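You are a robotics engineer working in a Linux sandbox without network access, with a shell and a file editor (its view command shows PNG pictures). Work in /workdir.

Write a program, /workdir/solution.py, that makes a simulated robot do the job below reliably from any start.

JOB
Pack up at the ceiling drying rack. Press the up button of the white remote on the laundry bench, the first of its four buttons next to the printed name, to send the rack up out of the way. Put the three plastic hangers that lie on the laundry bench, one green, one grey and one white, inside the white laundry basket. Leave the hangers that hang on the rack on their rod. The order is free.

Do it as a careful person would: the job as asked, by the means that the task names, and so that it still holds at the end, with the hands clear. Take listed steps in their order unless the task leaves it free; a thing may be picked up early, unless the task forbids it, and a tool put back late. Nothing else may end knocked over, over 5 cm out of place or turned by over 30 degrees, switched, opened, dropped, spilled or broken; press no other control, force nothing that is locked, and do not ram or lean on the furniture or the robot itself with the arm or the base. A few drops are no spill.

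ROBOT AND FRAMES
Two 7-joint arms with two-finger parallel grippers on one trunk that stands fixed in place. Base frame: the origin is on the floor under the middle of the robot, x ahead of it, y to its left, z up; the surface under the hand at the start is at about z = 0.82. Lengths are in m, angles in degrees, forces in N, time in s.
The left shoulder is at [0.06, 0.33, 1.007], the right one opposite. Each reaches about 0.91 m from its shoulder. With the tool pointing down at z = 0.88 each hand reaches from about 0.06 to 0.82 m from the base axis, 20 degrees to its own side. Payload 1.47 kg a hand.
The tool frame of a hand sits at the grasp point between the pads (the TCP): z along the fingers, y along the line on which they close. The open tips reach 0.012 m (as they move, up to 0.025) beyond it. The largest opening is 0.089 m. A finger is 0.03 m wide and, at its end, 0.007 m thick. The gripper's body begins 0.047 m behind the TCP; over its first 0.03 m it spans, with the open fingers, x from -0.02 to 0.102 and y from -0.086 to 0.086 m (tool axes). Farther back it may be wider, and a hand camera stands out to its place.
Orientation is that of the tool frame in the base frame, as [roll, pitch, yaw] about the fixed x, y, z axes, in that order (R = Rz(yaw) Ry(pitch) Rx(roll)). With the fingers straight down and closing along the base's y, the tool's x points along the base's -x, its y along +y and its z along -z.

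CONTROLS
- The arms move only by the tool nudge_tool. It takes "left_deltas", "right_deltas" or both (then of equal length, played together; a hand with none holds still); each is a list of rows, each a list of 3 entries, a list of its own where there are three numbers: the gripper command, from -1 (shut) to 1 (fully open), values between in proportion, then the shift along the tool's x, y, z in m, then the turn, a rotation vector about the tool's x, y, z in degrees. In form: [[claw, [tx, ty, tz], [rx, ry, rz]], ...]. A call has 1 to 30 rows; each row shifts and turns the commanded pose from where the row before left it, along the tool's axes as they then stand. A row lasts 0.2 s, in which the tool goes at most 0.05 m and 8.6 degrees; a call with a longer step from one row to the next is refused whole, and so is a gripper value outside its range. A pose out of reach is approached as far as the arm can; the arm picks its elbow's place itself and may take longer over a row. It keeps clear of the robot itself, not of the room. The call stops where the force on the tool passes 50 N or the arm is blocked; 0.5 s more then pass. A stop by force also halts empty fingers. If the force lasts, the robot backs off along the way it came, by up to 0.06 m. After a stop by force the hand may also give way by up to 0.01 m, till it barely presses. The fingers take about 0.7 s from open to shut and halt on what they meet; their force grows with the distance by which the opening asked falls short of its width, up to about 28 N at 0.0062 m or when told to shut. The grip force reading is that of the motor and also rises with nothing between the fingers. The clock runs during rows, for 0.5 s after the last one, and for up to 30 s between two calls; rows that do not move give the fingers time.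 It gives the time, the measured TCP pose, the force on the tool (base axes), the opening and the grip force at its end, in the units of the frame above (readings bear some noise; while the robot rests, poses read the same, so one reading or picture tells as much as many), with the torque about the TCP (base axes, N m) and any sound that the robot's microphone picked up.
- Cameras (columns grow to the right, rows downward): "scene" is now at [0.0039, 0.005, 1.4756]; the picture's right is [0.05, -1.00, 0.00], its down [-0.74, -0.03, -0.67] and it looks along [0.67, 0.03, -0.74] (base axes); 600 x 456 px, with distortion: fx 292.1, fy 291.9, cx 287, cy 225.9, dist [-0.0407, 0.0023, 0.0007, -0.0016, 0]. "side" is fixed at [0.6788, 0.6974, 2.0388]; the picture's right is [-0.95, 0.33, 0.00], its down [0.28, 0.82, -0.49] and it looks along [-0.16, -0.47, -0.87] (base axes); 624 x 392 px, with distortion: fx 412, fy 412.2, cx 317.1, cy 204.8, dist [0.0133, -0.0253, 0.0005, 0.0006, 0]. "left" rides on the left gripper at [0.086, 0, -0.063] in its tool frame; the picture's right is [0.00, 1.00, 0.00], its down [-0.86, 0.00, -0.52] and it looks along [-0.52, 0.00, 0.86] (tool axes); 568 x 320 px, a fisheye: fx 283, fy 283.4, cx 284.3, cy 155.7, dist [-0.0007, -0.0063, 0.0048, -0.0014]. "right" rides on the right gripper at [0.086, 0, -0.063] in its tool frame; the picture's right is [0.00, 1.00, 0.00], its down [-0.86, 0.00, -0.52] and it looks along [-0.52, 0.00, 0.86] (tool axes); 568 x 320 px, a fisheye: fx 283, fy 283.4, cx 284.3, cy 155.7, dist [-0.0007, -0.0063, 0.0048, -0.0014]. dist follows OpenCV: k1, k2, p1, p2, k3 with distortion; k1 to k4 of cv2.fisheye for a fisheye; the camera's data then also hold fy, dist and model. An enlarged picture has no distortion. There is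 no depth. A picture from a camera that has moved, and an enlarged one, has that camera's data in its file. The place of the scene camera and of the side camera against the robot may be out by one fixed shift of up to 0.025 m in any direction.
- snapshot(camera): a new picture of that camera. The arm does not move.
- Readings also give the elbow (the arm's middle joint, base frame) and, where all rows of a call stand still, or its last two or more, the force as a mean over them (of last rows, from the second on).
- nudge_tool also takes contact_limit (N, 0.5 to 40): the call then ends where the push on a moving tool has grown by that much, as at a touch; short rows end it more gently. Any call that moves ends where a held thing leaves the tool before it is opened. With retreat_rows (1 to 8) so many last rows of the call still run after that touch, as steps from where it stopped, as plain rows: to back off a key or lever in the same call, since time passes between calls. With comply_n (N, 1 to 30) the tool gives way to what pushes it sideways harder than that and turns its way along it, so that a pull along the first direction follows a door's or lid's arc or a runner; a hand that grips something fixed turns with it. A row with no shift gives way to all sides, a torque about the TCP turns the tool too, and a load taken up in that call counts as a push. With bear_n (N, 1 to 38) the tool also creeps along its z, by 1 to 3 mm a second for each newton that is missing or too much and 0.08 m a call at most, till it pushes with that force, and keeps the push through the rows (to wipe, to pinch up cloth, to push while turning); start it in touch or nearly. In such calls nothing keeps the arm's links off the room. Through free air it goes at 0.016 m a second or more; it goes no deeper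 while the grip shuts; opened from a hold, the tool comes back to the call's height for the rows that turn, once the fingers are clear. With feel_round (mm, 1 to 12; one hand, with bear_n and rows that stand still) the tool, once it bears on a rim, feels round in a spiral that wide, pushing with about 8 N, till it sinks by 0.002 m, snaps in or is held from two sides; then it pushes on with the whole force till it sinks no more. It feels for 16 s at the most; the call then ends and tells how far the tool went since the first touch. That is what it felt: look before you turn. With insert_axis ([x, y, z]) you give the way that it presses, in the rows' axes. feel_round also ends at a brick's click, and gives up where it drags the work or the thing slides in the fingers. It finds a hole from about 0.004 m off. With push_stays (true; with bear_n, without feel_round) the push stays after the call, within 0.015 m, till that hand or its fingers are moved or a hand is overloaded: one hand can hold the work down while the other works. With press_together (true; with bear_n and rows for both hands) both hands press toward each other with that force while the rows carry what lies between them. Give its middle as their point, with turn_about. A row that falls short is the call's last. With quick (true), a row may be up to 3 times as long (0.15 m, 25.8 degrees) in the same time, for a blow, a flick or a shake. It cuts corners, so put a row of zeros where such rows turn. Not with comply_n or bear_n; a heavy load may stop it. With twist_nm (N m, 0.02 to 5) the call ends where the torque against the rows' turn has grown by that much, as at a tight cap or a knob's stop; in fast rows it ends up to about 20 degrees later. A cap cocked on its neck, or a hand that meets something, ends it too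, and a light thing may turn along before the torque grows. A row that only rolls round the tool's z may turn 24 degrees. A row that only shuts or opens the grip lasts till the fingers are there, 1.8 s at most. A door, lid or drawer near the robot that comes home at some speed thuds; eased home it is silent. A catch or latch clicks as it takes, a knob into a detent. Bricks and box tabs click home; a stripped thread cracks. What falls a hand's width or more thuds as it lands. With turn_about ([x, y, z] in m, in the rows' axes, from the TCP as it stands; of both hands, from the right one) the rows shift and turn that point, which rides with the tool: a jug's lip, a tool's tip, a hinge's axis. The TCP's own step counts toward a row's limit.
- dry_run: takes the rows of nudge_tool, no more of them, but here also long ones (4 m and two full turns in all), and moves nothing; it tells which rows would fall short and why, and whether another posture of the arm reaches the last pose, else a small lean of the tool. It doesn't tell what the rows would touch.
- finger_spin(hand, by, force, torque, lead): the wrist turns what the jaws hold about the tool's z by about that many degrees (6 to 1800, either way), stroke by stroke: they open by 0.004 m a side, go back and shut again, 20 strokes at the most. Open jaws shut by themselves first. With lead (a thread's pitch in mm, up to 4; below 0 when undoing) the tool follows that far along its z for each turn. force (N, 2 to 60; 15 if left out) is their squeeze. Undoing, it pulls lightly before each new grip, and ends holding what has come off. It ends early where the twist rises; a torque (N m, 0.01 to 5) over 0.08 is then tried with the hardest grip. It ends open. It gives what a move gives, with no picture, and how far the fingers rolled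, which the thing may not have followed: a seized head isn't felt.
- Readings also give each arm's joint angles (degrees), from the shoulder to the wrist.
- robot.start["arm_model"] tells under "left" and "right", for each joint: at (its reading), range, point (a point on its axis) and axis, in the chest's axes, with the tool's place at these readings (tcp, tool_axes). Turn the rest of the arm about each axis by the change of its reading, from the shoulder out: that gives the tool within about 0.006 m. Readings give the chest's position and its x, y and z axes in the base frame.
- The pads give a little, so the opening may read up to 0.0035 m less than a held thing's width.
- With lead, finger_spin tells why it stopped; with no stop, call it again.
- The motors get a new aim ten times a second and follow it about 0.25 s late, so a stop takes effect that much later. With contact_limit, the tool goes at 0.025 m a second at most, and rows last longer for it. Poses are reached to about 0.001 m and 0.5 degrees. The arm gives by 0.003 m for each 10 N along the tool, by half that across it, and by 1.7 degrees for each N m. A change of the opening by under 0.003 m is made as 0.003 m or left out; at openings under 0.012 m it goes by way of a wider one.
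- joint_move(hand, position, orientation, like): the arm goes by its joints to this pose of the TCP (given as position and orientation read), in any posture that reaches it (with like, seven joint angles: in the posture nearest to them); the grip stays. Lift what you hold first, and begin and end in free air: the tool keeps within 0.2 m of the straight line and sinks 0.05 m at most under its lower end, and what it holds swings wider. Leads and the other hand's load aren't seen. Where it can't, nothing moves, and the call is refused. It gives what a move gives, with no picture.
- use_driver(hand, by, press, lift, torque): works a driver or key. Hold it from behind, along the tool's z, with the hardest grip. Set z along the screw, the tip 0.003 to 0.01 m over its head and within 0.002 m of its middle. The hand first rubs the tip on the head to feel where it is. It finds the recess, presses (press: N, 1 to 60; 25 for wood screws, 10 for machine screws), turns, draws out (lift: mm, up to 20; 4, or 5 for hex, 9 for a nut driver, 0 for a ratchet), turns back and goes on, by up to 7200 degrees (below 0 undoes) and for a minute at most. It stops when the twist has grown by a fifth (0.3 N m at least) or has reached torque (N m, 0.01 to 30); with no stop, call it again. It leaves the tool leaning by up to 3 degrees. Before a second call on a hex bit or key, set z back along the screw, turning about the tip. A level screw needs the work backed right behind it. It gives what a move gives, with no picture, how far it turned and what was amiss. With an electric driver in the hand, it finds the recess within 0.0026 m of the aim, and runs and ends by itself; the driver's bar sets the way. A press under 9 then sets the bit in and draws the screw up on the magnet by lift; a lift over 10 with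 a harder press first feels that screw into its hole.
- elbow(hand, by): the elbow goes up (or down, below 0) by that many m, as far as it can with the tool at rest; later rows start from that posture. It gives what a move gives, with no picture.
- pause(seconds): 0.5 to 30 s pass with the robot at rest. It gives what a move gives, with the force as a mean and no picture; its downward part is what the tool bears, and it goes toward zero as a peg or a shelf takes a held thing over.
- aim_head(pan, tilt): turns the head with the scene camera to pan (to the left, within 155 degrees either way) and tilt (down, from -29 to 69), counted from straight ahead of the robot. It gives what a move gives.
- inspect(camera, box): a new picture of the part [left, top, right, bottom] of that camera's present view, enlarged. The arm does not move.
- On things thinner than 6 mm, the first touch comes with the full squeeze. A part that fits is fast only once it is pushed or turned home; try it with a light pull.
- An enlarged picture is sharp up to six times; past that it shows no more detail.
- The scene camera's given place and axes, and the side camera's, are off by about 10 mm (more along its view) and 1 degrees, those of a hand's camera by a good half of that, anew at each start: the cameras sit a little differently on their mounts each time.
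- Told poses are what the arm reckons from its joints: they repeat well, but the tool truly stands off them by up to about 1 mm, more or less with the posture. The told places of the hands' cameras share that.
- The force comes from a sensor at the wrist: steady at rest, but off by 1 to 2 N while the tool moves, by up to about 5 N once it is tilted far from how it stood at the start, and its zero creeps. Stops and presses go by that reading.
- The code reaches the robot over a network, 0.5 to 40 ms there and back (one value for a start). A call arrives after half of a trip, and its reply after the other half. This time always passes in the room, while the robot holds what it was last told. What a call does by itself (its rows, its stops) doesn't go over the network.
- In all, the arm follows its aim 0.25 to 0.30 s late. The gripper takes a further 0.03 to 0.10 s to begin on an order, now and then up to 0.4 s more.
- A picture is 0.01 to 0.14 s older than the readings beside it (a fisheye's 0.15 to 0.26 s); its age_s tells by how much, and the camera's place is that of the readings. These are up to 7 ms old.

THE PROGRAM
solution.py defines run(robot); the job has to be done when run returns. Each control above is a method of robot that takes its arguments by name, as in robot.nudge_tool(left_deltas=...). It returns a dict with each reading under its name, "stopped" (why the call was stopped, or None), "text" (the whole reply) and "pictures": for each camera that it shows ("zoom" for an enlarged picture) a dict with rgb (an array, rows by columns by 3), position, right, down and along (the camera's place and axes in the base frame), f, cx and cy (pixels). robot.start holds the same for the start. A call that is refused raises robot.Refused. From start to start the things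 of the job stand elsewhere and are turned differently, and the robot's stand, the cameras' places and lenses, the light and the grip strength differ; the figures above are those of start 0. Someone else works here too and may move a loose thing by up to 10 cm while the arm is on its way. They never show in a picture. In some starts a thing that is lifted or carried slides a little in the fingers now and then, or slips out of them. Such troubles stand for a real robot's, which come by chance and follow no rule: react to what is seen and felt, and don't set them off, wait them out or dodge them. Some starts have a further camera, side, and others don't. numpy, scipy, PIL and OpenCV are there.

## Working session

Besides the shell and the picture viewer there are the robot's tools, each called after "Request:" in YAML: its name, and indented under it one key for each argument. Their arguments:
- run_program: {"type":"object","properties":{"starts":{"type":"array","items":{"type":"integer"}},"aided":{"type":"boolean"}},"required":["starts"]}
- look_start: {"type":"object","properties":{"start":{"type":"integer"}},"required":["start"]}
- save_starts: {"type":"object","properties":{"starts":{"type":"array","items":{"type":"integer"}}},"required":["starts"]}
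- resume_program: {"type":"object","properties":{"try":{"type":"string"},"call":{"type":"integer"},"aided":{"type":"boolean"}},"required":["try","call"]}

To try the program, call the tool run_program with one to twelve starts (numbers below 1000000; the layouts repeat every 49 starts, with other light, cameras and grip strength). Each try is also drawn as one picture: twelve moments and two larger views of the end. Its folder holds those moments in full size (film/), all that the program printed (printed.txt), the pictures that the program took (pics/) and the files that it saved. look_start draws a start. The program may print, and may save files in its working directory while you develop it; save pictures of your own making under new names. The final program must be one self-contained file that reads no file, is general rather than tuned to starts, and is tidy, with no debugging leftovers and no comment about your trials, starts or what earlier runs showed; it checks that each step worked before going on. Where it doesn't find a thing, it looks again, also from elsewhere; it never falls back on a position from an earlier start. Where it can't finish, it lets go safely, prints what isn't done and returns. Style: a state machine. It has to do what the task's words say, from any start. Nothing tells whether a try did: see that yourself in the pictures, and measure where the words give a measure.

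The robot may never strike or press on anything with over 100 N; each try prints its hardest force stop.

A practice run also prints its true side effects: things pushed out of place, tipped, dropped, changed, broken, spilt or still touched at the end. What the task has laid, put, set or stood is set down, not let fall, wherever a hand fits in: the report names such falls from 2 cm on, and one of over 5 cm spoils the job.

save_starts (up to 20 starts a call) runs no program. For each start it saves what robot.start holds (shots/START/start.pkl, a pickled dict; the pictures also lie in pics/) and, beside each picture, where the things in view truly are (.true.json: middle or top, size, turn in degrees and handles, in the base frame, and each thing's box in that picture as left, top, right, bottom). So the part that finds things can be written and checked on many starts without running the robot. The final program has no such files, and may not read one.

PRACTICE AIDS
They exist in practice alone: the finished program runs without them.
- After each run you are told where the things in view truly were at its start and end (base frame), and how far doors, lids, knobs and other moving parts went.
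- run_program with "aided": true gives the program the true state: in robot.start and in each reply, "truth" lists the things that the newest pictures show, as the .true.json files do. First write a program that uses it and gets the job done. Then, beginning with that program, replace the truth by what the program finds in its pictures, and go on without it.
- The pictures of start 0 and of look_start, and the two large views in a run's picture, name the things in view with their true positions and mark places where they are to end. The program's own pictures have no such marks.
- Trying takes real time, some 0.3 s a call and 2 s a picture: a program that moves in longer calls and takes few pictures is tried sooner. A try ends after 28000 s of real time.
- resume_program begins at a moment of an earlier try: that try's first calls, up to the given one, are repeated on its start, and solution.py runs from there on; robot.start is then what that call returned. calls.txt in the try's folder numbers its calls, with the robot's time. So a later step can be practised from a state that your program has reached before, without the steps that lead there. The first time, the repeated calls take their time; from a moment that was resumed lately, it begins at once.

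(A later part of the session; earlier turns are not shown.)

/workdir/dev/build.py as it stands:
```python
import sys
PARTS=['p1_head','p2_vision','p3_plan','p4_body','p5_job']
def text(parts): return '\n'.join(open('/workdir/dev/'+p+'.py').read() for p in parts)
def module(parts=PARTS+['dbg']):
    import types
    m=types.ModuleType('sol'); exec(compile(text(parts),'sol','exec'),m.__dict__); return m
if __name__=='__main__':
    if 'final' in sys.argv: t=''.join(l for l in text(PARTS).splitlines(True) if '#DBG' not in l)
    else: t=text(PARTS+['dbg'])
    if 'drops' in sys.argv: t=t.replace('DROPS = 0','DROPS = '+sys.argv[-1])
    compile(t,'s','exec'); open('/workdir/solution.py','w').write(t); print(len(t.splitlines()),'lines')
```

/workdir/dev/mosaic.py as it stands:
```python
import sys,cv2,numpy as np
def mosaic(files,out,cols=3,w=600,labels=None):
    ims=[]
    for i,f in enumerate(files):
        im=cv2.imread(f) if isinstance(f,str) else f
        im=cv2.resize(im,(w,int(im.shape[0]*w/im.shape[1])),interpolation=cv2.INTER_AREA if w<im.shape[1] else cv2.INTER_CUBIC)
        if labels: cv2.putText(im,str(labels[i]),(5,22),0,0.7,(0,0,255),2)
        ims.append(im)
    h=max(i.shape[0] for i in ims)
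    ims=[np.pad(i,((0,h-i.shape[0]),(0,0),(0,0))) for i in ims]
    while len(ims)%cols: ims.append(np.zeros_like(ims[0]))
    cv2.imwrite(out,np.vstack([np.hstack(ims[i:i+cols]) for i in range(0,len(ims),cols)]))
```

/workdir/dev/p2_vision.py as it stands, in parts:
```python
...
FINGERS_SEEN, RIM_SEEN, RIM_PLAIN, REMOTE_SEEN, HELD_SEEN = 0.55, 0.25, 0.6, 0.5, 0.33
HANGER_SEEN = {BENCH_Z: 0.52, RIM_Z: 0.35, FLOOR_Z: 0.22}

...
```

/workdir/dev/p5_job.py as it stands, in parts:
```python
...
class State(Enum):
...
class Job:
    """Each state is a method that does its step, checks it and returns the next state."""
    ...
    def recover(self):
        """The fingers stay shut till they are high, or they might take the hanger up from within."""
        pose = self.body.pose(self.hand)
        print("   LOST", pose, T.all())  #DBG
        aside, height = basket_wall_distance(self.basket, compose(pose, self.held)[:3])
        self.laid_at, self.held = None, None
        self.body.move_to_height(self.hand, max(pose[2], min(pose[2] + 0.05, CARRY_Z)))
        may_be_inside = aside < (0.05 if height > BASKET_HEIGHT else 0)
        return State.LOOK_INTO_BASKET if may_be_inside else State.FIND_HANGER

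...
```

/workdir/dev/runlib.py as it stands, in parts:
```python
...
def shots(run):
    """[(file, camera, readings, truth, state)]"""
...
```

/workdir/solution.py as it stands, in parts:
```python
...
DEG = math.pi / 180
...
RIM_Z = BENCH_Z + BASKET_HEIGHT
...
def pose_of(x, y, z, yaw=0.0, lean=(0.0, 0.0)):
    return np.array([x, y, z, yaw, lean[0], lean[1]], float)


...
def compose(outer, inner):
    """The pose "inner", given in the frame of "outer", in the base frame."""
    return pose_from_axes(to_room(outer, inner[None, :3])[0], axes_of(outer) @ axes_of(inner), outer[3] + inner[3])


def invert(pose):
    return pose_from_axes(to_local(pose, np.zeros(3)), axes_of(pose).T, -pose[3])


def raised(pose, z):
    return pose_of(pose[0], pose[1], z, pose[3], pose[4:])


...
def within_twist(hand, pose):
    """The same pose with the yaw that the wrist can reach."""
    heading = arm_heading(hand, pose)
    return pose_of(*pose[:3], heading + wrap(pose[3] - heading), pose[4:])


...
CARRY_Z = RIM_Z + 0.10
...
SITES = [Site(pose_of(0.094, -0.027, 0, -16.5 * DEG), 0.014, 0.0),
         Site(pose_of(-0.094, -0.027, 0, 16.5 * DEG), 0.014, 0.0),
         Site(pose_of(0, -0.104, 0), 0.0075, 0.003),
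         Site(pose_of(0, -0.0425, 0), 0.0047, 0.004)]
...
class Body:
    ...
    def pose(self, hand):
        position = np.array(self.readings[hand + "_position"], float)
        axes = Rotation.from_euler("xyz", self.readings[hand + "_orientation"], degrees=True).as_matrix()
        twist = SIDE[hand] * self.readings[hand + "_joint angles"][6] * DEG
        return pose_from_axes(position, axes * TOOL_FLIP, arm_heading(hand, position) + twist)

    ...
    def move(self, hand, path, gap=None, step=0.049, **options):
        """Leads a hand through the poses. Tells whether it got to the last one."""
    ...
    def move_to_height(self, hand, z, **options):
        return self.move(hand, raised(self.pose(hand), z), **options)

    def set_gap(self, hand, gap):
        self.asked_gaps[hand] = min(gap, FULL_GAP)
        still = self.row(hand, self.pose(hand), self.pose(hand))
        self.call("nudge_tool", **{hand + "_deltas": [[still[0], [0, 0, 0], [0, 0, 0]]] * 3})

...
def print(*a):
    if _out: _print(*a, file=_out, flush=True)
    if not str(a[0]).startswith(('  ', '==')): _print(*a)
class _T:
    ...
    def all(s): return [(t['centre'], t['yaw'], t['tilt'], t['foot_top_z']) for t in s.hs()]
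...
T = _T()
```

```bash
cd /workdir/dev; python - <<'E'
def sub(f,a,b):
    t=open(f).read(); assert t.count(a)==1,(f,a,t.count(a))
    open(f,'w').write(t.replace(a,b))
sub('p5_job.py','aside < (0.05 if height','aside < (0.1 if height')
sub('p2_vision.py','FLOOR_Z: 0.22','FLOOR_Z: 0.18')
open('x6.py','w').write('''
_carry = Job.carry
def _rim_carry(self):
    if self.visits[State.CARRY] in (1, 3):
        best = None
        for turn in (90, -90, 70, -70):
            target = compose(raised(self.basket, RIM_Z + 0.02), pose_of(-0.08 if self.visits[State.CARRY] == 1 else 0.03, 0, 0, turn * DEG))
            goal = within_twist(self.hand, compose(target, invert(self.held))); goal[4:] = 0
            c = abs(goal[3] - self.body.pose(self.hand)[3])
            if best is None or c < best[0]: best = c, goal
        goal = best[1]
        self.body.move(self.hand, [raised(goal, CARRY_Z), goal])
        self.body.set_gap(self.hand, 0.03); self.body.move_to_height(self.hand, goal[2] + 0.03); self.body.set_gap(self.hand, 0.0)
        print("   TEST RIM", T.all())
        return State.RECOVER
    return _carry(self)
_run = run
def run(robot):
    k = round(robot.start['left_position'][1], 2)
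    if k <= 0.075 or k == 0.09: Job.carry = _rim_carry
    elif robot.start['right_position'][2] > 1.3: SITES[:] = SITES[2:3]
    else: SITES[:] = SITES[3:]
    _run(robot)
''')
E
python build.py; cat x6.py >> ../solution.py
```

```text
1273 lines
```

Request:
run_program:
  starts: [42,43,44,45]
  aided: true

```text
start 42: the program ran to its end; ended at 215 s after 128 calls; force stops 0; side effects: none; picture: runs/019_start42/film.png
truly, at the start (base frame, m): rack up button middle [0.693, 0.272, 0.836], slid to -0.0 (shut 0.0, open 0.002); plastic hanger middle [0.435, -0.459, 0.823], turned -92.0 degrees; laundry basket middle [0.51, -0.031, 0.955], turned -2.0 degrees; plastic hanger middle [0.666, -0.455, 0.823], turned -92.0 degrees; plastic hanger middle [0.49, 0.4, 0.823], turned -92.0 degrees
truly, at the end (base frame, m): rack up button middle [0.693, 0.273, 0.836], slid to -0.0 (shut 0.0, open 0.002); plastic hanger middle [0.522, -0.05, 0.834], turned -179.0 degrees; laundry basket middle [0.51, -0.03, 0.955], turned -2.0 degrees; plastic hanger middle [0.498, -0.024, 1.04], turned -95.0 degrees; plastic hanger middle [0.511, 0.002, 0.827], turned -22.0 degrees; rack light button middle [0.618, 0.275, 0.836], slid to -0.0 (shut 0.0, open 0.002); rack down button middle [0.643, 0.274, 0.836], slid to -0.0 (shut 0.0, open 0.002); peg jaw middle [0.679, -0.628, 0.825], turned to -0.0 degrees (shut 0.0, open 16.0); clothes peg middle [0.672, -0.634, 0.825], turned -17.0 degrees; rack stop button middle [0.668, 0.273, 0.836], slid to -0.0 (shut 0.0, open 0.002); drying rack remote middle [0.658, 0.266, 0.827], turned -92.0 degrees
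truly, parts that move: rack up button slides from 0 (shut) to 2 (open) mm: -0 at the start, -0 to 1.5 on the way, -0 at the end; rack light button slides from 0 (shut) to 2 (open) mm: -0 at the start, -0 to -0 on the way, -0 at the end; rack down button slides from 0 (shut) to 2 (open) mm: -0 at the start, -0 to -0 on the way, -0 at the end; rack stop button slides from 0 (shut) to 2 (open) mm: -0 at the start, -0 to -0 on the way, -0 at the end; peg jaw turns from 0 (shut) to 16 (open) degrees: -0 at the start, -0 to -0 on the way, -0 at the end; fan swing button slides from 0 (shut) to 2 (open) mm: -0 at the start, -0 to -0 on the way, -0 at the end; fan speed button slides from 0 (shut) to 2 (open) mm: -0 at the start, -0 to -0 on the way, -0 at the end; fan remote power button slides from 0 (shut) to 2 (open) mm: -0 at the start, -0 to -0 on the way, -0 at the end
Not done: only 2 of 3 hangers were seen to lie in the basket.

start 43: the program ran to its end; ended at 213 s after 118 calls; force stops 0; side effects: none; picture: runs/019_start43/film.png
truly, at the start (base frame, m): rack up button middle [0.73, 0.266, 0.836], slid to -0.0 (shut 0.0, open 0.002); plastic hanger middle [0.432, -0.449, 0.823], turned -95.0 degrees; laundry basket middle [0.531, -0.026, 0.955], turned -5.0 degrees; plastic hanger middle [0.662, -0.459, 0.823], turned -95.0 degrees; plastic hanger middle [0.535, 0.405, 0.823], turned -95.0 degrees
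truly, at the end (base frame, m): rack up button middle [0.73, 0.266, 0.836], slid to -0.0 (shut 0.0, open 0.002); plastic hanger middle [0.53, -0.047, 0.834], turned 172.0 degrees; laundry basket middle [0.531, -0.029, 0.955], turned -5.0 degrees; plastic hanger middle [0.529, -0.046, 0.84], turned 172.0 degrees; plastic hanger middle [0.534, -0.022, 0.827], turned -4.0 degrees; peg jaw middle [0.666, -0.632, 0.825], turned to -0.0 degrees (shut 0.0, open 16.0); rack light button middle [0.655, 0.272, 0.836], slid to -0.0 (shut 0.0, open 0.002); clothes peg middle [0.659, -0.637, 0.825], turned -20.0 degrees
truly, parts that move: rack up button slides from 0 (shut) to 2 (open) mm: -0 at the start, -0 to 1.5 on the way, -0 at the end; peg jaw turns from 0 (shut) to 16 (open) degrees: -0 at the start, -0 to -0 on the way, -0 at the end; rack stop button slides from 0 (shut) to 2 (open) mm: -0 at the start, -0 to -0 on the way, -0 at the end; rack down button slides from 0 (shut) to 2 (open) mm: -0 at the start, -0 to -0 on the way, -0 at the end; rack light button slides from 0 (shut) to 2 (open) mm: -0 at the start, -0 to -0 on the way, -0 at the end; fan swing button slides from 0 (shut) to 2 (open) mm: -0 at the start, -0 to -0 on the way, -0 at the end; fan speed button slides from 0 (shut) to 2 (open) mm: -0 at the start, -0 to -0 on the way, -0 at the end; fan remote power button slides from 0 (shut) to 2 (open) mm: -0 at the start, -0 to -0 on the way, -0 at the end
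The rack is up and the hangers lie in the basket.

start 44: the program ran to its end; ended at 212 s after 118 calls; force stops 0; side effects: none; picture: runs/019_start44/film.png
truly, at the start (base frame, m): rack up button middle [0.688, 0.327, 0.836], slid to -0.0 (shut 0.0, open 0.002); plastic hanger middle [0.488, -0.422, 0.823], turned -87.0 degrees; laundry basket middle [0.53, 0.011, 0.955], turned 3.0 degrees; plastic hanger middle [0.718, -0.4, 0.823], turned -87.0 degrees; plastic hanger middle [0.475, 0.439, 0.823], turned -87.0 degrees
truly, at the end (base frame, m): rack up button middle [0.687, 0.327, 0.836], slid to -0.0 (shut 0.0, open 0.002); plastic hanger middle [0.531, -0.008, 0.834], turned -178.0 degrees; laundry basket middle [0.53, 0.011, 0.955], turned 3.0 degrees; plastic hanger middle [0.531, -0.003, 0.84], turned -178.0 degrees; plastic hanger middle [0.539, 0.016, 0.827], turned -1.0 degrees; rack light button middle [0.612, 0.324, 0.836], slid to -0.0 (shut 0.0, open 0.002); rack down button middle [0.637, 0.325, 0.836], slid to -0.0 (shut 0.0, open 0.002); rack stop button middle [0.662, 0.326, 0.836], slid to -0.0 (shut 0.0, open 0.002); drying rack remote middle [0.653, 0.318, 0.827], turned -87.0 degrees
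truly, parts that move: rack up button slides from 0 (shut) to 2 (open) mm: -0 at the start, -0 to 1.5 on the way, -0 at the end; rack light button slides from 0 (shut) to 2 (open) mm: -0 at the start, -0 to -0 on the way, -0 at the end; rack down button slides from 0 (shut) to 2 (open) mm: -0 at the start, -0 to -0 on the way, -0 at the end; rack stop button slides from 0 (shut) to 2 (open) mm: -0 at the start, -0 to -0 on the way, -0 at the end; fan swing button slides from 0 (shut) to 2 (open) mm: -0 at the start, -0 to -0 on the way, -0 at the end; fan speed button slides from 0 (shut) to 2 (open) mm: -0 at the start, -0 to -0 on the way, -0 at the end; fan remote power button slides from 0 (shut) to 2 (open) mm: -0 at the start, -0 to -0 on the way, -0 at the end; peg jaw turns from 0 (shut) to 16 (open) degrees: -0 at the start, -0 to -0 on the way, -0 at the end
The rack is up and the hangers lie in the basket.

start 45: the program ran to its end; ended at 232 s after 136 calls; force stops 0; side effects: none; picture: runs/019_start45/film.png
truly, at the start (base frame, m): rack up button middle [0.71, 0.285, 0.836], slid to -0.0 (shut 0.0, open 0.002); plastic hanger middle [0.466, -0.451, 0.823], turned -91.0 degrees; laundry basket middle [0.533, -0.021, 0.955], turned -1.0 degrees; plastic hanger middle [0.697, -0.443, 0.823], turned -91.0 degrees; plastic hanger middle [0.504, 0.409, 0.823], turned -91.0 degrees
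truly, at the end (base frame, m): rack up button middle [0.709, 0.285, 0.836], slid to -0.0 (shut 0.0, open 0.002); plastic hanger middle [0.538, -0.031, 0.827], turned -173.0 degrees; laundry basket middle [0.533, -0.021, 0.955], turned -1.0 degrees; plastic hanger middle [0.632, -0.034, 0.885], turned -36.0 degrees; plastic hanger middle [0.273, -0.016, 1.062], turned -91.0 degrees; rack light button middle [0.634, 0.286, 0.836], slid to -0.0 (shut 0.0, open 0.002); rack down button middle [0.659, 0.285, 0.836], slid to -0.0 (shut 0.0, open 0.002); rack stop button middle [0.684, 0.285, 0.836], slid to -0.0 (shut 0.0, open 0.002)
truly, parts that move: rack up button slides from 0 (shut) to 2 (open) mm: -0 at the start, -0 to 1.5 on the way, -0 at the end; rack light button slides from 0 (shut) to 2 (open) mm: -0 at the start, -0 to -0 on the way, -0 at the end; rack down button slides from 0 (shut) to 2 (open) mm: -0 at the start, -0 to -0 on the way, -0 at the end; rack stop button slides from 0 (shut) to 2 (open) mm: -0 at the start, -0 to -0 on the way, -0 at the end; fan swing button slides from 0 (shut) to 2 (open) mm: -0 at the start, -0 to -0 on the way, -0 at the end; fan speed button slides from 0 (shut) to 2 (open) mm: -0 at the start, -0 to -0 on the way, -0 at the end; fan remote power button slides from 0 (shut) to 2 (open) mm: -0 at the start, -0 to -0 on the way, -0 at the end; peg jaw turns from 0 (shut) to 16 (open) degrees: -0 at the start, -0 to -0 on the way, -0 at the end
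Not done: only 2 of 3 hangers were seen to lie in the basket.
```

```bash
cd /workdir/runs; f() { sed -E 's/array//g; s/ +/ /g' | cut -c1-250; }; for s in 42 45; do echo "### $s"; sed -n '/FIND_HANGER/,$p' 019_start$s/dbg.txt | grep -v -E "hangers \[\] \[\]|room|low|^==.*(LIFT|GRASP|RELEASE|SET_DOWN|AIM)|touch 0.84[45]|gap 0|held" | f; done; for s in 43 44; do echo "### $s"; grep -E "held|down|gap|SHIFT|room" 019_start$s/dbg.txt | f | cut -c1-150; done
```

```text
### 42
== 69.9 FIND_HANGER left
 hangers [0.74, 0.0, 0.0, 0.01] [(([0.486, 0.402, 0.823, 4.67 ]), 'err [-4. 2. -0.] -0.4')]
 site [-0.094 -0.027] 0 [0.69, 0.0, 0.0] [(([ 0.49 , 0.394, 0.838, 4.674, 0.008, -0.117]), 'err [ 0. -6. 15.] -0.2')]
== 88.9 CARRY left
 TEST RIM [([0.435, -0.459, 0.823], -92.0, 90, [0.82, 0.826]), ([0.666, -0.455, 0.823], -92.0, 90, [0.82, 0.826]), ([0.383, -0.026, 1.04], -91.0, 180, [0.932, 1.148])]
== 95.6 RECOVER left
 LOST [ 0.409 0.061 1.162 -1.332 -0. 0.002] [([0.435, -0.459, 0.823], -92.0, 90, [0.82, 0.826]), ([0.666, -0.455, 0.823], -92.0, 90, [0.82, 0.826]), ([0.383, -0.026, 1.04], -91.0, 180, [0.932, 1.148])]
== 96.5 LOOK_INTO_BASKET left
 inside [] [] [([0.435, -0.459, 0.823], -92.0, 90, [0.82, 0.826]), ([0.666, -0.455, 0.823], -92.0, 90, [0.82, 0.826]), ([0.383, -0.026, 1.04], -91.0, 180, [0.932, 1.148])]
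 inside [] [] [([0.435, -0.459, 0.823], -92.0, 90, [0.82, 0.826]), ([0.666, -0.455, 0.823], -92.0, 90, [0.82, 0.826]), ([0.383, -0.026, 1.04], -91.0, 180, [0.932, 1.148])]
== 100.1 FIND_HANGER left
 hangers [0.79, 0.78, 0.0, 0.0, 0.0, 0.0] [(([ 0.434, -0.456, 0.834, 4.672]), 'err [-1. 3. 11.] -0.3'), (([ 0.664, -0.452, 0.822, 4.679]), 'err [-2. 3. -1.] 0.1')]
 site [-0.094 -0.027] 3.141592653589793 [0.66, 0.0, 0.0] [(([ 0.436, -0.461, 0.827, 4.671, 0.009, -0.039]), 'err [ 1. -2. 4.] -0.4')]
== 126.5 CARRY right
 down -0.0006 0.014 true [-0.098 -0.002 -0.02 ] yaw 165 tilt 91 span 0.032
== 141.0 LOOK_INTO_BASKET right
 inside [0.5, 0.0, 0.0, 0.43, 0.05] [(([ 0.521, -0.051, 0.839, 3.159]), 'err [-1. -1. 5.] -0.0'), (([ 0.509, -0. , 0.827, -0.391]), 'err [-2. -2. 0.] -0.4')] [([0.522, -0.05, 0.834], -179.0, 89, [0.828, 0.84]), ([0.666, -0.455, 0.823], -92.0, 90, [0.
== 143.6 FIND_HANGER right
 hangers [0.78, 0.0, 0.0] [(([ 0.664, -0.452, 0.822, 4.677]), 'err [-2. 3. -1.] -0.0')]
 site [ 0.094 -0.027] 3.141592653589793 [0.69, 0.0, 0.0] [(([ 0.666, -0.453, 0.831, 4.683, -0.022, -0.081]), 'err [0. 2. 8.] 0.3')]
== 168.8 CARRY right
 TEST RIM [([0.522, -0.05, 0.834], -179.0, 89, [0.828, 0.84]), ([0.498, -0.024, 1.04], -95.0, 178, [0.928, 1.152]), ([0.511, 0.002, 0.827], -22.0, 90, [0.824, 0.83])]
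== 175.5 RECOVER right
 LOST [ 0.514 -0.116 1.166 1.265 0.002 0.001] [([0.522, -0.05, 0.834], -179.0, 89, [0.828, 0.84]), ([0.498, -0.024, 1.04], -95.0, 178, [0.928, 1.152]), ([0.511, 0.002, 0.827], -22.0, 90, [0.824, 0.83])]
== 176.5 LOOK_INTO_BASKET right
 inside [0.43, 0.0, 0.36, 0.0, 0.04, 0.03] [(([ 0.52 , -0.05 , 0.833, 3.178]), 'err [-2. 0. -1.] 1.1'), (([ 0.513, 0. , 0.823, -0.403]), 'err [ 2. -2. -4.] -1.1')] [([0.522, -0.05, 0.834], -179.0, 89, [0.828, 0.84]), ([0.498, -0.024, 1.04], -95.0, 17
== 180.0 FIND_HANGER right
 hangers [0.37, 0.37] []
 hangers [0.38, 0.37] []
== 198.7 WATCH_RACK right
 rod 31.9 31.9
== 215.2 WITHDRAW right
== 215.2 REPORT right
Not done: only 2 of 3 hangers were seen to lie in the basket.
### 45
== 70.3 FIND_HANGER left
 hangers [0.76, 0.0, 0.0] [(([0.503, 0.414, 0.822, 4.692]), 'err [-1. 5. -1.] -0.2')]
 site [-0.094 -0.027] 0 [0.73, 0.0, 0.0] [(([ 0.504, 0.405, 0.828, 4.695, -0. , -0.042]), 'err [ 0. -4. 5.] 0.0')]
== 89.5 CARRY left
 TEST RIM [([0.466, -0.451, 0.823], -91.0, 90, [0.82, 0.826]), ([0.697, -0.443, 0.823], -91.0, 90, [0.82, 0.826]), ([0.406, -0.022, 1.04], -89.0, 179, [0.931, 1.149])]
== 96.8 RECOVER left
 LOST [ 0.427 0.068 1.164 -1.307 -0.001 -0.002] [([0.466, -0.451, 0.823], -91.0, 90, [0.82, 0.826]), ([0.697, -0.443, 0.823], -91.0, 90, [0.82, 0.826]), ([0.406, -0.022, 1.04], -89.0, 179, [0.931, 1.149])]
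== 97.8 LOOK_INTO_BASKET left
 inside [] [] [([0.466, -0.451, 0.823], -91.0, 90, [0.82, 0.826]), ([0.697, -0.443, 0.823], -91.0, 90, [0.82, 0.826]), ([0.406, -0.022, 1.04], -89.0, 179, [0.931, 1.149])]
 inside [] [] [([0.466, -0.451, 0.823], -91.0, 90, [0.82, 0.826]), ([0.697, -0.443, 0.823], -91.0, 90, [0.82, 0.826]), ([0.406, -0.022, 1.04], -89.0, 179, [0.931, 1.149])]
== 101.3 FIND_HANGER left
 hangers [0.44, 0.42] []
 hangers [0.81, 0.0, 0.79, 0.0, 0.0, 0.0] [(([ 0.467, -0.452, 0.829, 4.703]), 'err [ 1. -1. 6.] 0.5'), (([ 0.698, -0.442, 0.822, 4.706]), 'err [ 1. 1. -1.] 0.6')]
 site [-0.094 -0.027] 3.141592653589793 [0.72, 0.0, 0.0] [(([ 0.465, -0.452, 0.824, 4.697, 0.007, -0.024]), 'err [-1. -1. 1.] 0.1')]
== 128.2 CARRY right
 down 0.0306 0.0141 true [-0.093 -0.002 0.007] yaw 165 tilt 87 span 0.123
 basket [ 0. -0. 0. 0.003] score 0.51 stays 0.51 err [-1.34 -0.92] 0.5
 down 0.0215 0.0144 true [-0.094 -0.003 0. ] yaw 165 tilt 90 span 0.091
 basket [-0. -0. 0. 0.003] score 0.52 stays 0.52 err [-1.501 -0.885] 0.5
 down 0.0169 0.0141 true [-0.095 -0.002 -0.004] yaw 165 tilt 89 span 0.070
== 155.1 LOOK_INTO_BASKET right
 inside [0.47, 0.0, 0.0, 0.02, 0.01, 0.02] [(([ 0.54 , -0.04 , 0.833, 3.186]), 'err [2. 2. 6.] 0.5')] [([0.538, -0.042, 0.827], -178.0, 90, [0.824, 0.83]), ([0.697, -0.443, 0.823], -91.0, 90, [0.82, 0.826]), ([0.273, -0.016, 1.062], -91.0, 138, [0.98
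== 157.7 FIND_HANGER right
 hangers [0.43, 0.4, 0.38, 0.37] []
 hangers [0.79, 0.0, 0.0, 0.07, 0.07] [(([ 0.698, -0.442, 0.823, 4.708]), 'err [ 1. 1. -0.] 0.7')]
 site [-0.094 -0.027] 3.141592653589793 [0.7, 0.0, 0.0] [(([ 0.695, -0.443, 0.825, 4.697, 0.013, -0.038]), 'err [-2. 0. 2.] 0.1')]
== 184.7 CARRY right
 move ended right None [ 0.568 -0.061 1.181 1.848 0.003 -0.017] [0.538 0.07 1.132 1.849 0. 0. ] ched as far as the arm can: row 8 (row 8: the arm is stretched; short by 0.045 m and 0.0 degrees)
chest position: [0.0, -0.0001, 1.0069]
chest axes: [[1.0, 0.0001, 0.0], [-0.0001, 1.0, 0.0], [0.0, 0.0, 1.0]]
head pan, tilt: [0.0, 47.9]
 TEST RIM [([0.538, -0.031, 0.827], -173.0, 90, [0.824, 0.83]), ([0.632, -0.034, 0.885], -36.0, 122, [0.729, 1.041]), ([0.273, -0.016, 1.062], -91.0, 138, [0.98, 1.144])]
== 190.9 RECOVER right
 LOST [ 0.568 -0.061 1.162 1.848 0.003 -0.017] [([0.538, -0.031, 0.827], -173.0, 90, [0.824, 0.83]), ([0.632, -0.034, 0.885], -36.0, 122, [0.729, 1.041]), ([0.273, -0.016, 1.062], -91.0, 138, [0.98, 1.144])]
 move ended right None [ 0.568 -0.061 1.182 1.848 0.003 -0.017] [ 0.568 -0.061 1.19 1.848 0.003 -0.017] approached as far as the arm can: row 1 (row 1: the arm is stretched; short by 0.008 m and 0.0 degrees)
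chest position: [0.0, -0.0001, 1.0069]
chest axes: [[1.0, 0.0, 0.0], [0.0, 1.0, 0.0], [0.0, 0.0, 1.0]]
head pan, tilt: [0.0, 47.9]
== 191.9 LOOK_INTO_BASKET right
 inside [0.41, 0.0, 0.0, -0.0, 0.13] [(([ 0.537, -0.029, 0.827, 3.261]), 'err [-1. 2. 0.] -0.1')] [([0.538, -0.031, 0.827], -173.0, 90, [0.824, 0.83]), ([0.632, -0.034, 0.885], -36.0, 122, [0.729, 1.041]), ([0.273, -0.016, 1.062], -91.0, 138, [0.98, 
== 195.8 FIND_HANGER right
 hangers [0.44, 0.4, 0.4, 0.38] []
 hangers [0.37] []
 hangers [0.49, 0.49, 0.47, 0.47, 0.47] []
== 215.9 WATCH_RACK right
 rod 31.9 31.8
== 232.4 WITHDRAW right
== 232.4 REPORT right
Not done: only 2 of 3 hangers were seen to lie in the basket.
### 43
 gap 0.0088 true [ 0.001 0.103 -0.022] yaw -0 tilt 90 span 0.006
 held [-0.001 0.104 -0.021 6.284 0.018 -0.005] 0.80 0.0088 true [ 0.001 0.103 -0.022] yaw -0 tilt 90 span 0.006
 held [ 0. 0.104 -0.021 6.289 0.016 0.006] 0.78 0.0088 true [ 0. 0.103 -0.023] yaw -0 tilt 90 span 0.007
 room -0.008 [-0.926 -0.283]
 held [-0.001 0.103 -0.021 6.268 0.01 -0.024] 0.62 0.0088 true [ 0. 0.103 -0.022] yaw -0 tilt 95 span 0.060
 room -0.008 [-0.504 1.427]
 down 0.0143 0.0088 true [ 0.001 0.102 -0.022] yaw -0 tilt 91 span 0.018
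 [52] SHIFT laundry basket [0.531, -0.027, 0.955] [0.531, -0.031, 0.955] -5.0 -5.0
 gap 0.0088 true [ 0. -0.103 -0.022] yaw 180 tilt 90 span 0.006
 held [-0.002 -0.104 -0.023 3.144 -0.008 -0.005] 0.80 0.0088 true [ 0. -0.103 -0.022] yaw 180 tilt 90 span 0.006
 held [-0.001 -0.104 -0.022 3.147 -0.011 -0.011] 0.65 0.0088 true [ 0. -0.103 -0.022] yaw 180 tilt 90 span 0.007
 room -0.009 [0.676 0.601]
 held [-0. -0.102 -0.02 3.201 0.035 -0.068] 0.56 0.0088 true [ 0. -0.103 -0.022] yaw 180 tilt 94 span 0.040
 room -0.007 [0. 0.]
 down 0.0103 0.0092 true [ 0. -0.076 -0.026] yaw 4 tilt 90 span 0.008
 [78] SHIFT laundry basket [0.531, -0.031, 0.955] [0.531, -0.029, 0.955] -5.0 -5.0
 gap 0.0092 true [ 0. -0.104 -0.022] yaw 180 tilt 90 span 0.006
 held [-0.002 -0.105 -0.023 3.141 -0.009 -0.007] 0.78 0.0092 true [ 0. -0.104 -0.022] yaw 180 tilt 90 span 0.006
 held [-0.003 -0.105 -0.023 3.146 -0.003 -0.018] 0.62 0.0088 true [ 0. -0.103 -0.022] yaw 180 tilt 90 span 0.007
 room -0.010 [0.249 1.004]
 held [-0. -0.102 -0.02 3.196 0.035 -0.072] 0.58 0.0088 true [ 0. -0.103 -0.022] yaw 180 tilt 94 span 0.041
 room -0.007 [0. 0.]
 down 0.0168 0.0092 true [ 0.001 -0.079 -0.033] yaw 4 tilt 90 span 0.008
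### 44
 [22] SHIFT rack up button [0.689, 0.327, 0.834] [0.687, 0.327, 0.836] None None
 gap 0.0048 true [ 0. 0.044 -0.022] yaw 1 tilt 90 span 0.006
 held [-0.001 0.042 -0.02 6.293 0.026 -0.009] 0.75 0.0048 true [ 0. 0.044 -0.022] yaw 1 tilt 90 span 0.006
 held [-0. 0.042 -0.022 6.288 0.02 -0.006] 0.61 0.0048 true [-0. 0.043 -0.023] yaw -1 tilt 90 span 0.007
 room 0.015 [-1.059 0.271]
 held [-0.005 0.043 -0.021 6.344 0.012 -0.075] 0.63 0.0048 true [-0. 0.043 -0.022] yaw 0 tilt 92 span 0.019
 room 0.014 [-0.606 3.861]
 down 0.0012 0.0048 true [ 0. 0.043 -0.021] yaw -0 tilt 90 span 0.009
 gap 0.0048 true [ 0. -0.043 -0.022] yaw -180 tilt 90 span 0.006
 held [-0.001 -0.042 -0.021 3.142 -0.015 0.001] 0.76 0.0048 true [ 0. -0.043 -0.022] yaw -180 tilt 90 span 0.006
 held [ 0. -0.042 -0.024 3.137 0.012 -0.003] 0.53 0.0048 true [ 0. -0.044 -0.022] yaw 180 tilt 90 span 0.008
 room 0.015 [-0.625 0.139]
 held [-0. -0.043 -0.022 3.159 -0.003 0.023] 0.53 0.0048 true [ 0. -0.044 -0.021] yaw 180 tilt 90 span 0.023
 room 0.014 [ 0.179 -1.205]
 down 0.0063 0.0051 true [ 0.008 -0.019 -0.028] yaw -3 tilt 90 span 0.006
 gap 0.0048 true [ 0.001 -0.043 -0.022] yaw -180 tilt 90 span 0.006
 held [ 0. -0.042 -0.021 3.143 -0.011 0.005] 0.75 0.0048 true [ 0.001 -0.043 -0.022] yaw -180 tilt 90 span 0.006
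 held [ 0. -0.043 -0.022 3.142 -0.071 -0.008] 0.57 0.0048 true [ 0.001 -0.043 -0.022] yaw 180 tilt 86 span 0.026
 room 0.014 [3.635 0.614]
 held [ 0.001 -0.043 -0.022 3.152 -0.008 0.012] 0.50 0.0048 true [ 0. -0.043 -0.022] yaw 180 tilt 93 span 0.030
 room 0.014 [ 0.427 -0.608]
 down 0.0124 0.0051 true [ 0.009 -0.024 -0.034] yaw -3 tilt 90 span 0.007
```

```bash
cd /workdir/dev; python -c "
from mosaic import mosaic
import glob,runlib
fs=[]
for r in ('019_start42','019_start45'):
    S=[s for s in runlib.shots(r) if s['cam']=='scene' and s['state']=='FIND_HANGER']
    fs+=[S[1]['f'],S[len(S)//2]['f'],S[-1]['f']]
mosaic(fs,'m1.png',3,600)"
```

```text
(no output)
```

View /workdir/dev/m1.png

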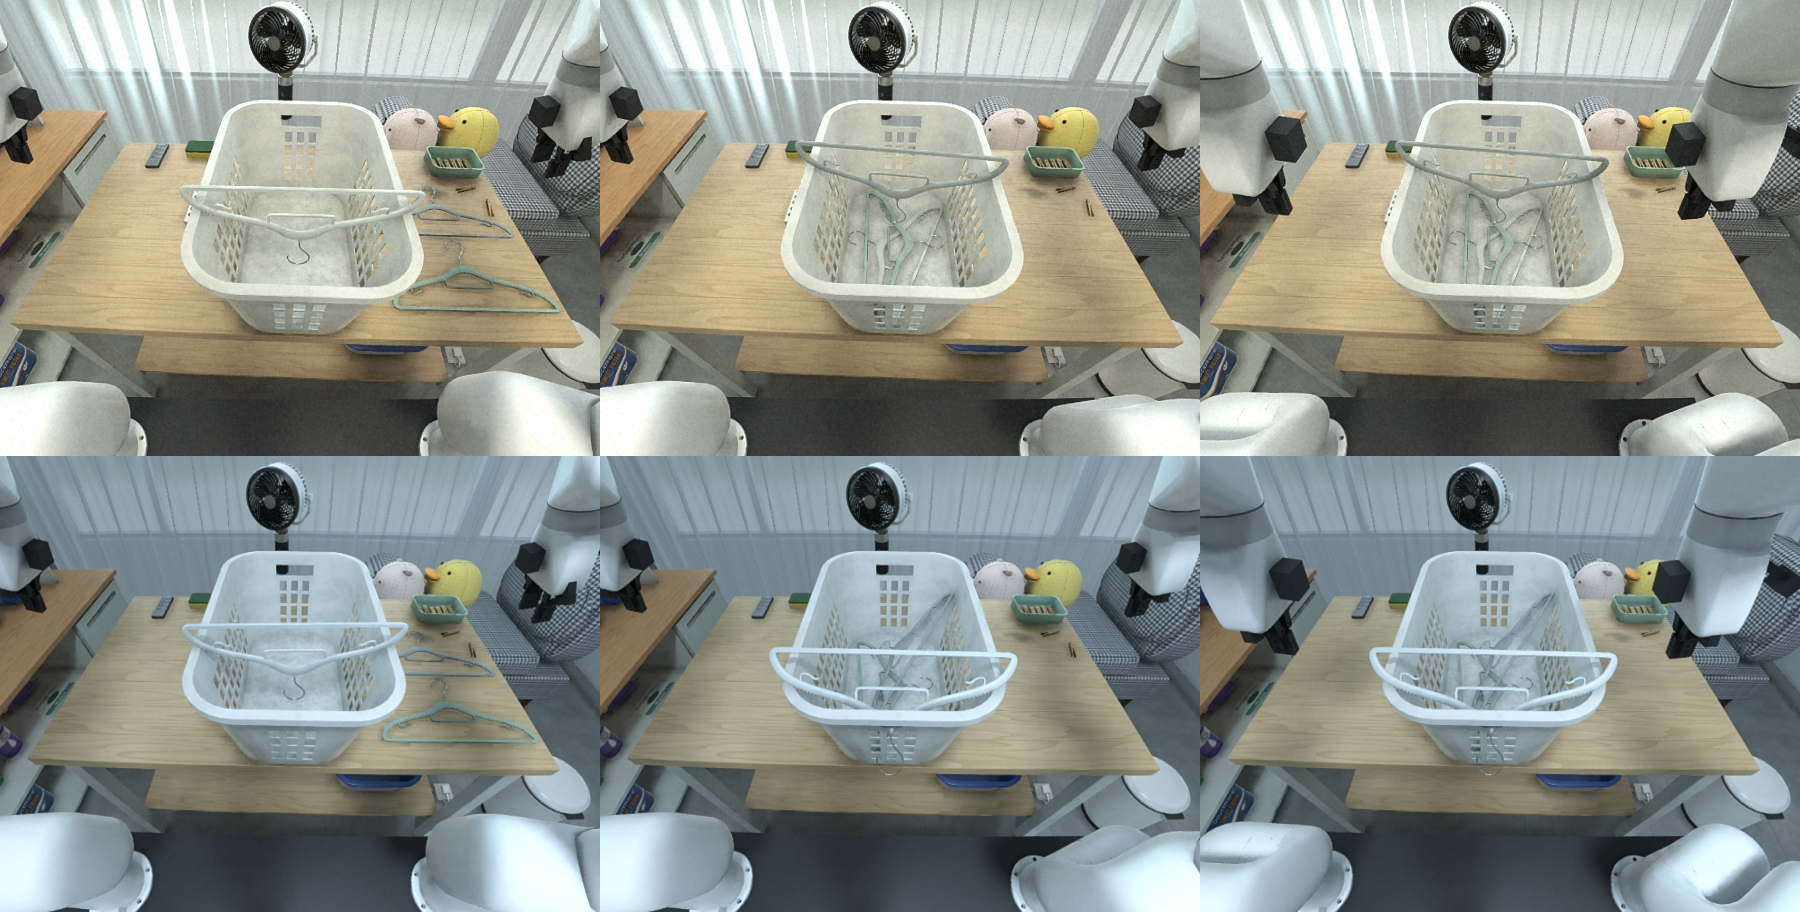

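```bash
cd /workdir/dev; ls; wc -l p*.py; cat build.py; cat p1_head.py
```

```text
base.py
build.py
cam.py
data.py
dbg.py
lst.py
m1.png
m2.png
mosaic.py
old
p1_head.py
p2_vision.py
p3_plan.py
p4_body.py
p5_job.py
runlib.py
t1.py
t10.py
t11.py
t12.py
t13.py
t14.py
t15.py
t16.py
t17.py
t18.py
t19.py
t2.py
t20.py
t3.py
t4.py
t5.py
t6.py
t7.py
t8.py
t9.py
x1.py
x2.py
x3.py
x4.py
x5.py
x6.py
  159 p1_head.py
  321 p2_vision.py
  224 p3_plan.py
   82 p4_body.py
  412 p5_job.py
 1198 total
import sys
PARTS=['p1_head','p2_vision','p3_plan','p4_body','p5_job']
def text(parts): return '\n'.join(open('/workdir/dev/'+p+'.py').read() for p in parts)
def module(parts=PARTS+['dbg']):
    import types
    m=types.ModuleType('sol'); exec(compile(text(parts),'sol','exec'),m.__dict__); return m
if __name__=='__main__':
    if 'final' in sys.argv: t=''.join(l for l in text(PARTS).splitlines(True) if '#DBG' not in l)
    else: t=text(PARTS+['dbg'])
    if 'drops' in sys.argv: t=t.replace('DROPS = 0','DROPS = '+sys.argv[-1])
    compile(t,'s','exec'); open('/workdir/solution.py','w').write(t); print(len(t.splitlines()),'lines')
"""Pack up at the ceiling drying rack.

A state machine presses the remote's up button, watches the rack rise, and then lays the three
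hangers from the bench on the floor of the laundry basket. Things are found by fitting their
outlines to the edges in the cameras' pictures; the arms' paths are bent round the basket.

Lengths are in metres and angles in radians. A pose is [x, y, z, yaw, lean_x, lean_y]: a turn
about the vertical, followed by a small turn about a level axis given as a rotation vector.
"""
import copy
import itertools
import math
from collections import Counter, namedtuple
from enum import Enum, auto

import cv2
import numpy as np
from scipy.optimize import minimize
from scipy.spatial.transform import Rotation

HANDS = ("left", "right")
SIDE = {"left": 1.0, "right": -1.0}
DEG = math.pi / 180

BENCH_Z = 0.82
BENCH_AREA = (0.20, 1.00, -0.80, 0.80)

BASKET_AREA = (0.30, 0.90, -0.35, 0.35)
BASKET_HEIGHT = 0.27
BASKET_FLOOR = (0.236, 0.137, 0.08)  # half length, half width, corner radius
BASKET_MOUTH = (0.272, 0.177, 0.082)
BASKET_RIM = (0.291, 0.196, 0.10)
RIM_Z = BENCH_Z + BASKET_HEIGHT
FLOOR_Z = BENCH_Z + 0.004

HANGER_COUNT = 3
HANGER_THICKNESS = 0.006
# A hanger's x runs along its bottom bar and its y toward the hook. Rows: x, y, width.
HANGER_ARCH = np.array([
    [0, 12.5, 24], [20, 9, 22.5], [40, -4, 17.5], [60, -16, 14.5], [80, -23, 13.7],
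    [120, -35, 13.3], [140, -41.5, 13.3], [160, -49.5, 13.3], [179, -63, 14], [192, -79, 14],
    [198, -95, 12]]) / 1000
HANGER_BOTTOM_BAR = np.array([[-185, -104, 7.5], [185, -104, 7.5]]) / 1000
HANGER_INNER_BAR = np.array([[-52, -42.5, 4.7], [52, -42.5, 4.7]]) / 1000

REMOTE_HALF = (0.0675, 0.023)
REMOTE_TOP = 0.015
# A remote's x points to its printed name. The up button comes first.
REMOTE_BUTTONS = np.array([[0.0335 - 0.025 * i, 0.0087] for i in range(4)])

FULL_GAP = 0.0889
TIP_OPEN, TIP_NARROW = 0.012, 0.026  # how far the fingertips reach beyond the TCP
GRASP_HEIGHT = TIP_NARROW - HANGER_THICKNESS / 2  # of the TCP over a gripped hanger's middle
TOOL_FLIP = np.array([1.0, -1.0, -1.0])  # a hand's pose has z up, where the tool frame has it down


# ---------------------------------------------------------------- geometry

def wrap(angle, period=2 * math.pi):
    return (angle + period / 2) % period - period / 2


def unit(vectors):
    return vectors / (np.linalg.norm(vectors, axis=-1, keepdims=True) + 1e-12)


def pose_of(x, y, z, yaw=0.0, lean=(0.0, 0.0)):
    return np.array([x, y, z, yaw, lean[0], lean[1]], float)


def axes_of(poses):
    """Rotation matrices of one pose or of a list of poses."""
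    poses = np.asarray(poses, float)
    zero = np.zeros_like(poses[..., 3])
    lean = Rotation.from_rotvec(np.stack([poses[..., 4], poses[..., 5], zero], -1))
    yaw = Rotation.from_rotvec(np.stack([zero, zero, poses[..., 3]], -1))
    return (lean * yaw).as_matrix()


def pose_from_axes(position, axes, near_yaw=0.0):
    hinge = np.cross([0.0, 0.0, 1.0], axes[:, 2])
    lean = unit(hinge) * math.atan2(np.linalg.norm(hinge), axes[2, 2])
    level = Rotation.from_rotvec(-lean).as_matrix() @ axes
    yaw = near_yaw + wrap(math.atan2(level[1, 0], level[0, 0]) - near_yaw)
    return pose_of(*position, yaw, lean)


def to_room(poses, points):
    """Points given in the frame of a pose (or of each of several poses), in the base frame."""
    poses = np.asarray(poses, float)
    return points @ np.swapaxes(axes_of(poses), -1, -2) + poses[..., None, :3]


def to_local(pose, points):
    return (points - pose[:3]) @ axes_of(pose)


def compose(outer, inner):
    """The pose "inner", given in the frame of "outer", in the base frame."""
    return pose_from_axes(to_room(outer, inner[None, :3])[0], axes_of(outer) @ axes_of(inner), outer[3] + inner[3])


def invert(pose):
    return pose_from_axes(to_local(pose, np.zeros(3)), axes_of(pose).T, -pose[3])


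def raised(pose, z):
    return pose_of(pose[0], pose[1], z, pose[3], pose[4:])


def offset(points, one, other):
    """How far the points of a thing lie apart in two poses, at the most."""
    return np.linalg.norm(to_room(one, points) - to_room(other, points), axis=1).max()


def rounded_box_distance(x, y, half_x, half_y, radius):
    dx, dy = np.abs(x) - half_x + radius, np.abs(y) - half_y + radius
    outside = np.hypot(np.maximum(dx, 0), np.maximum(dy, 0))
    return outside + np.minimum(np.maximum(dx, dy), 0) - radius


def basket_wall_distance(basket, points):
    """Level distance from the basket's wall, below 0 inside, and height over the basket's foot."""
    local = to_local(basket, points)
    height = local[..., 2] + BASKET_HEIGHT
    share = np.clip(height / BASKET_HEIGHT, 0, 1)
    size = [low + share * (high - low) for low, high in zip(BASKET_FLOOR, BASKET_MOUTH)]
    return rounded_box_distance(local[..., 0], local[..., 1], *size), height


def basket_distance(basket, points):
    """Distance from the basket's wall and lip. A basket's pose is that of its rim's middle."""
    level, height = basket_wall_distance(basket, points)
    wall = np.hypot(level, np.maximum(height - BASKET_HEIGHT + 0.01, 0))
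    lip = np.hypot(level - 0.01, height - BASKET_HEIGHT + 0.01) - 0.012
    return np.minimum(wall, lip)


def resample(line, spacing):
    """Evenly spaced rows along a polyline."""
    run = np.r_[0, np.cumsum(np.linalg.norm(np.diff(line, axis=0), axis=1))]
    at = np.linspace(0, run[-1], max(2, math.ceil(run[-1] / spacing) + 1))
    return np.stack([np.interp(at, run, column) for column in line.T], 1)


def rounded_box(half_x, half_y, radius):
    """A closed counter-clockwise polyline."""
    corners = []
    for quarter, (sx, sy) in enumerate([(1, 1), (-1, 1), (-1, -1), (1, -1)]):
        angles = (quarter + np.linspace(0, 1, 8)) * math.pi / 2
        corners.append(np.c_[sx * (half_x - radius) + radius * np.cos(angles),
                             sy * (half_y - radius) + radius * np.sin(angles)])
    return np.vstack(corners + [corners[0][:1]])


def hanger_bars():
    arch = np.vstack([HANGER_ARCH[:0:-1] * [-1, 1, 1], HANGER_ARCH])
    return [arch, HANGER_BOTTOM_BAR, HANGER_INNER_BAR]
```

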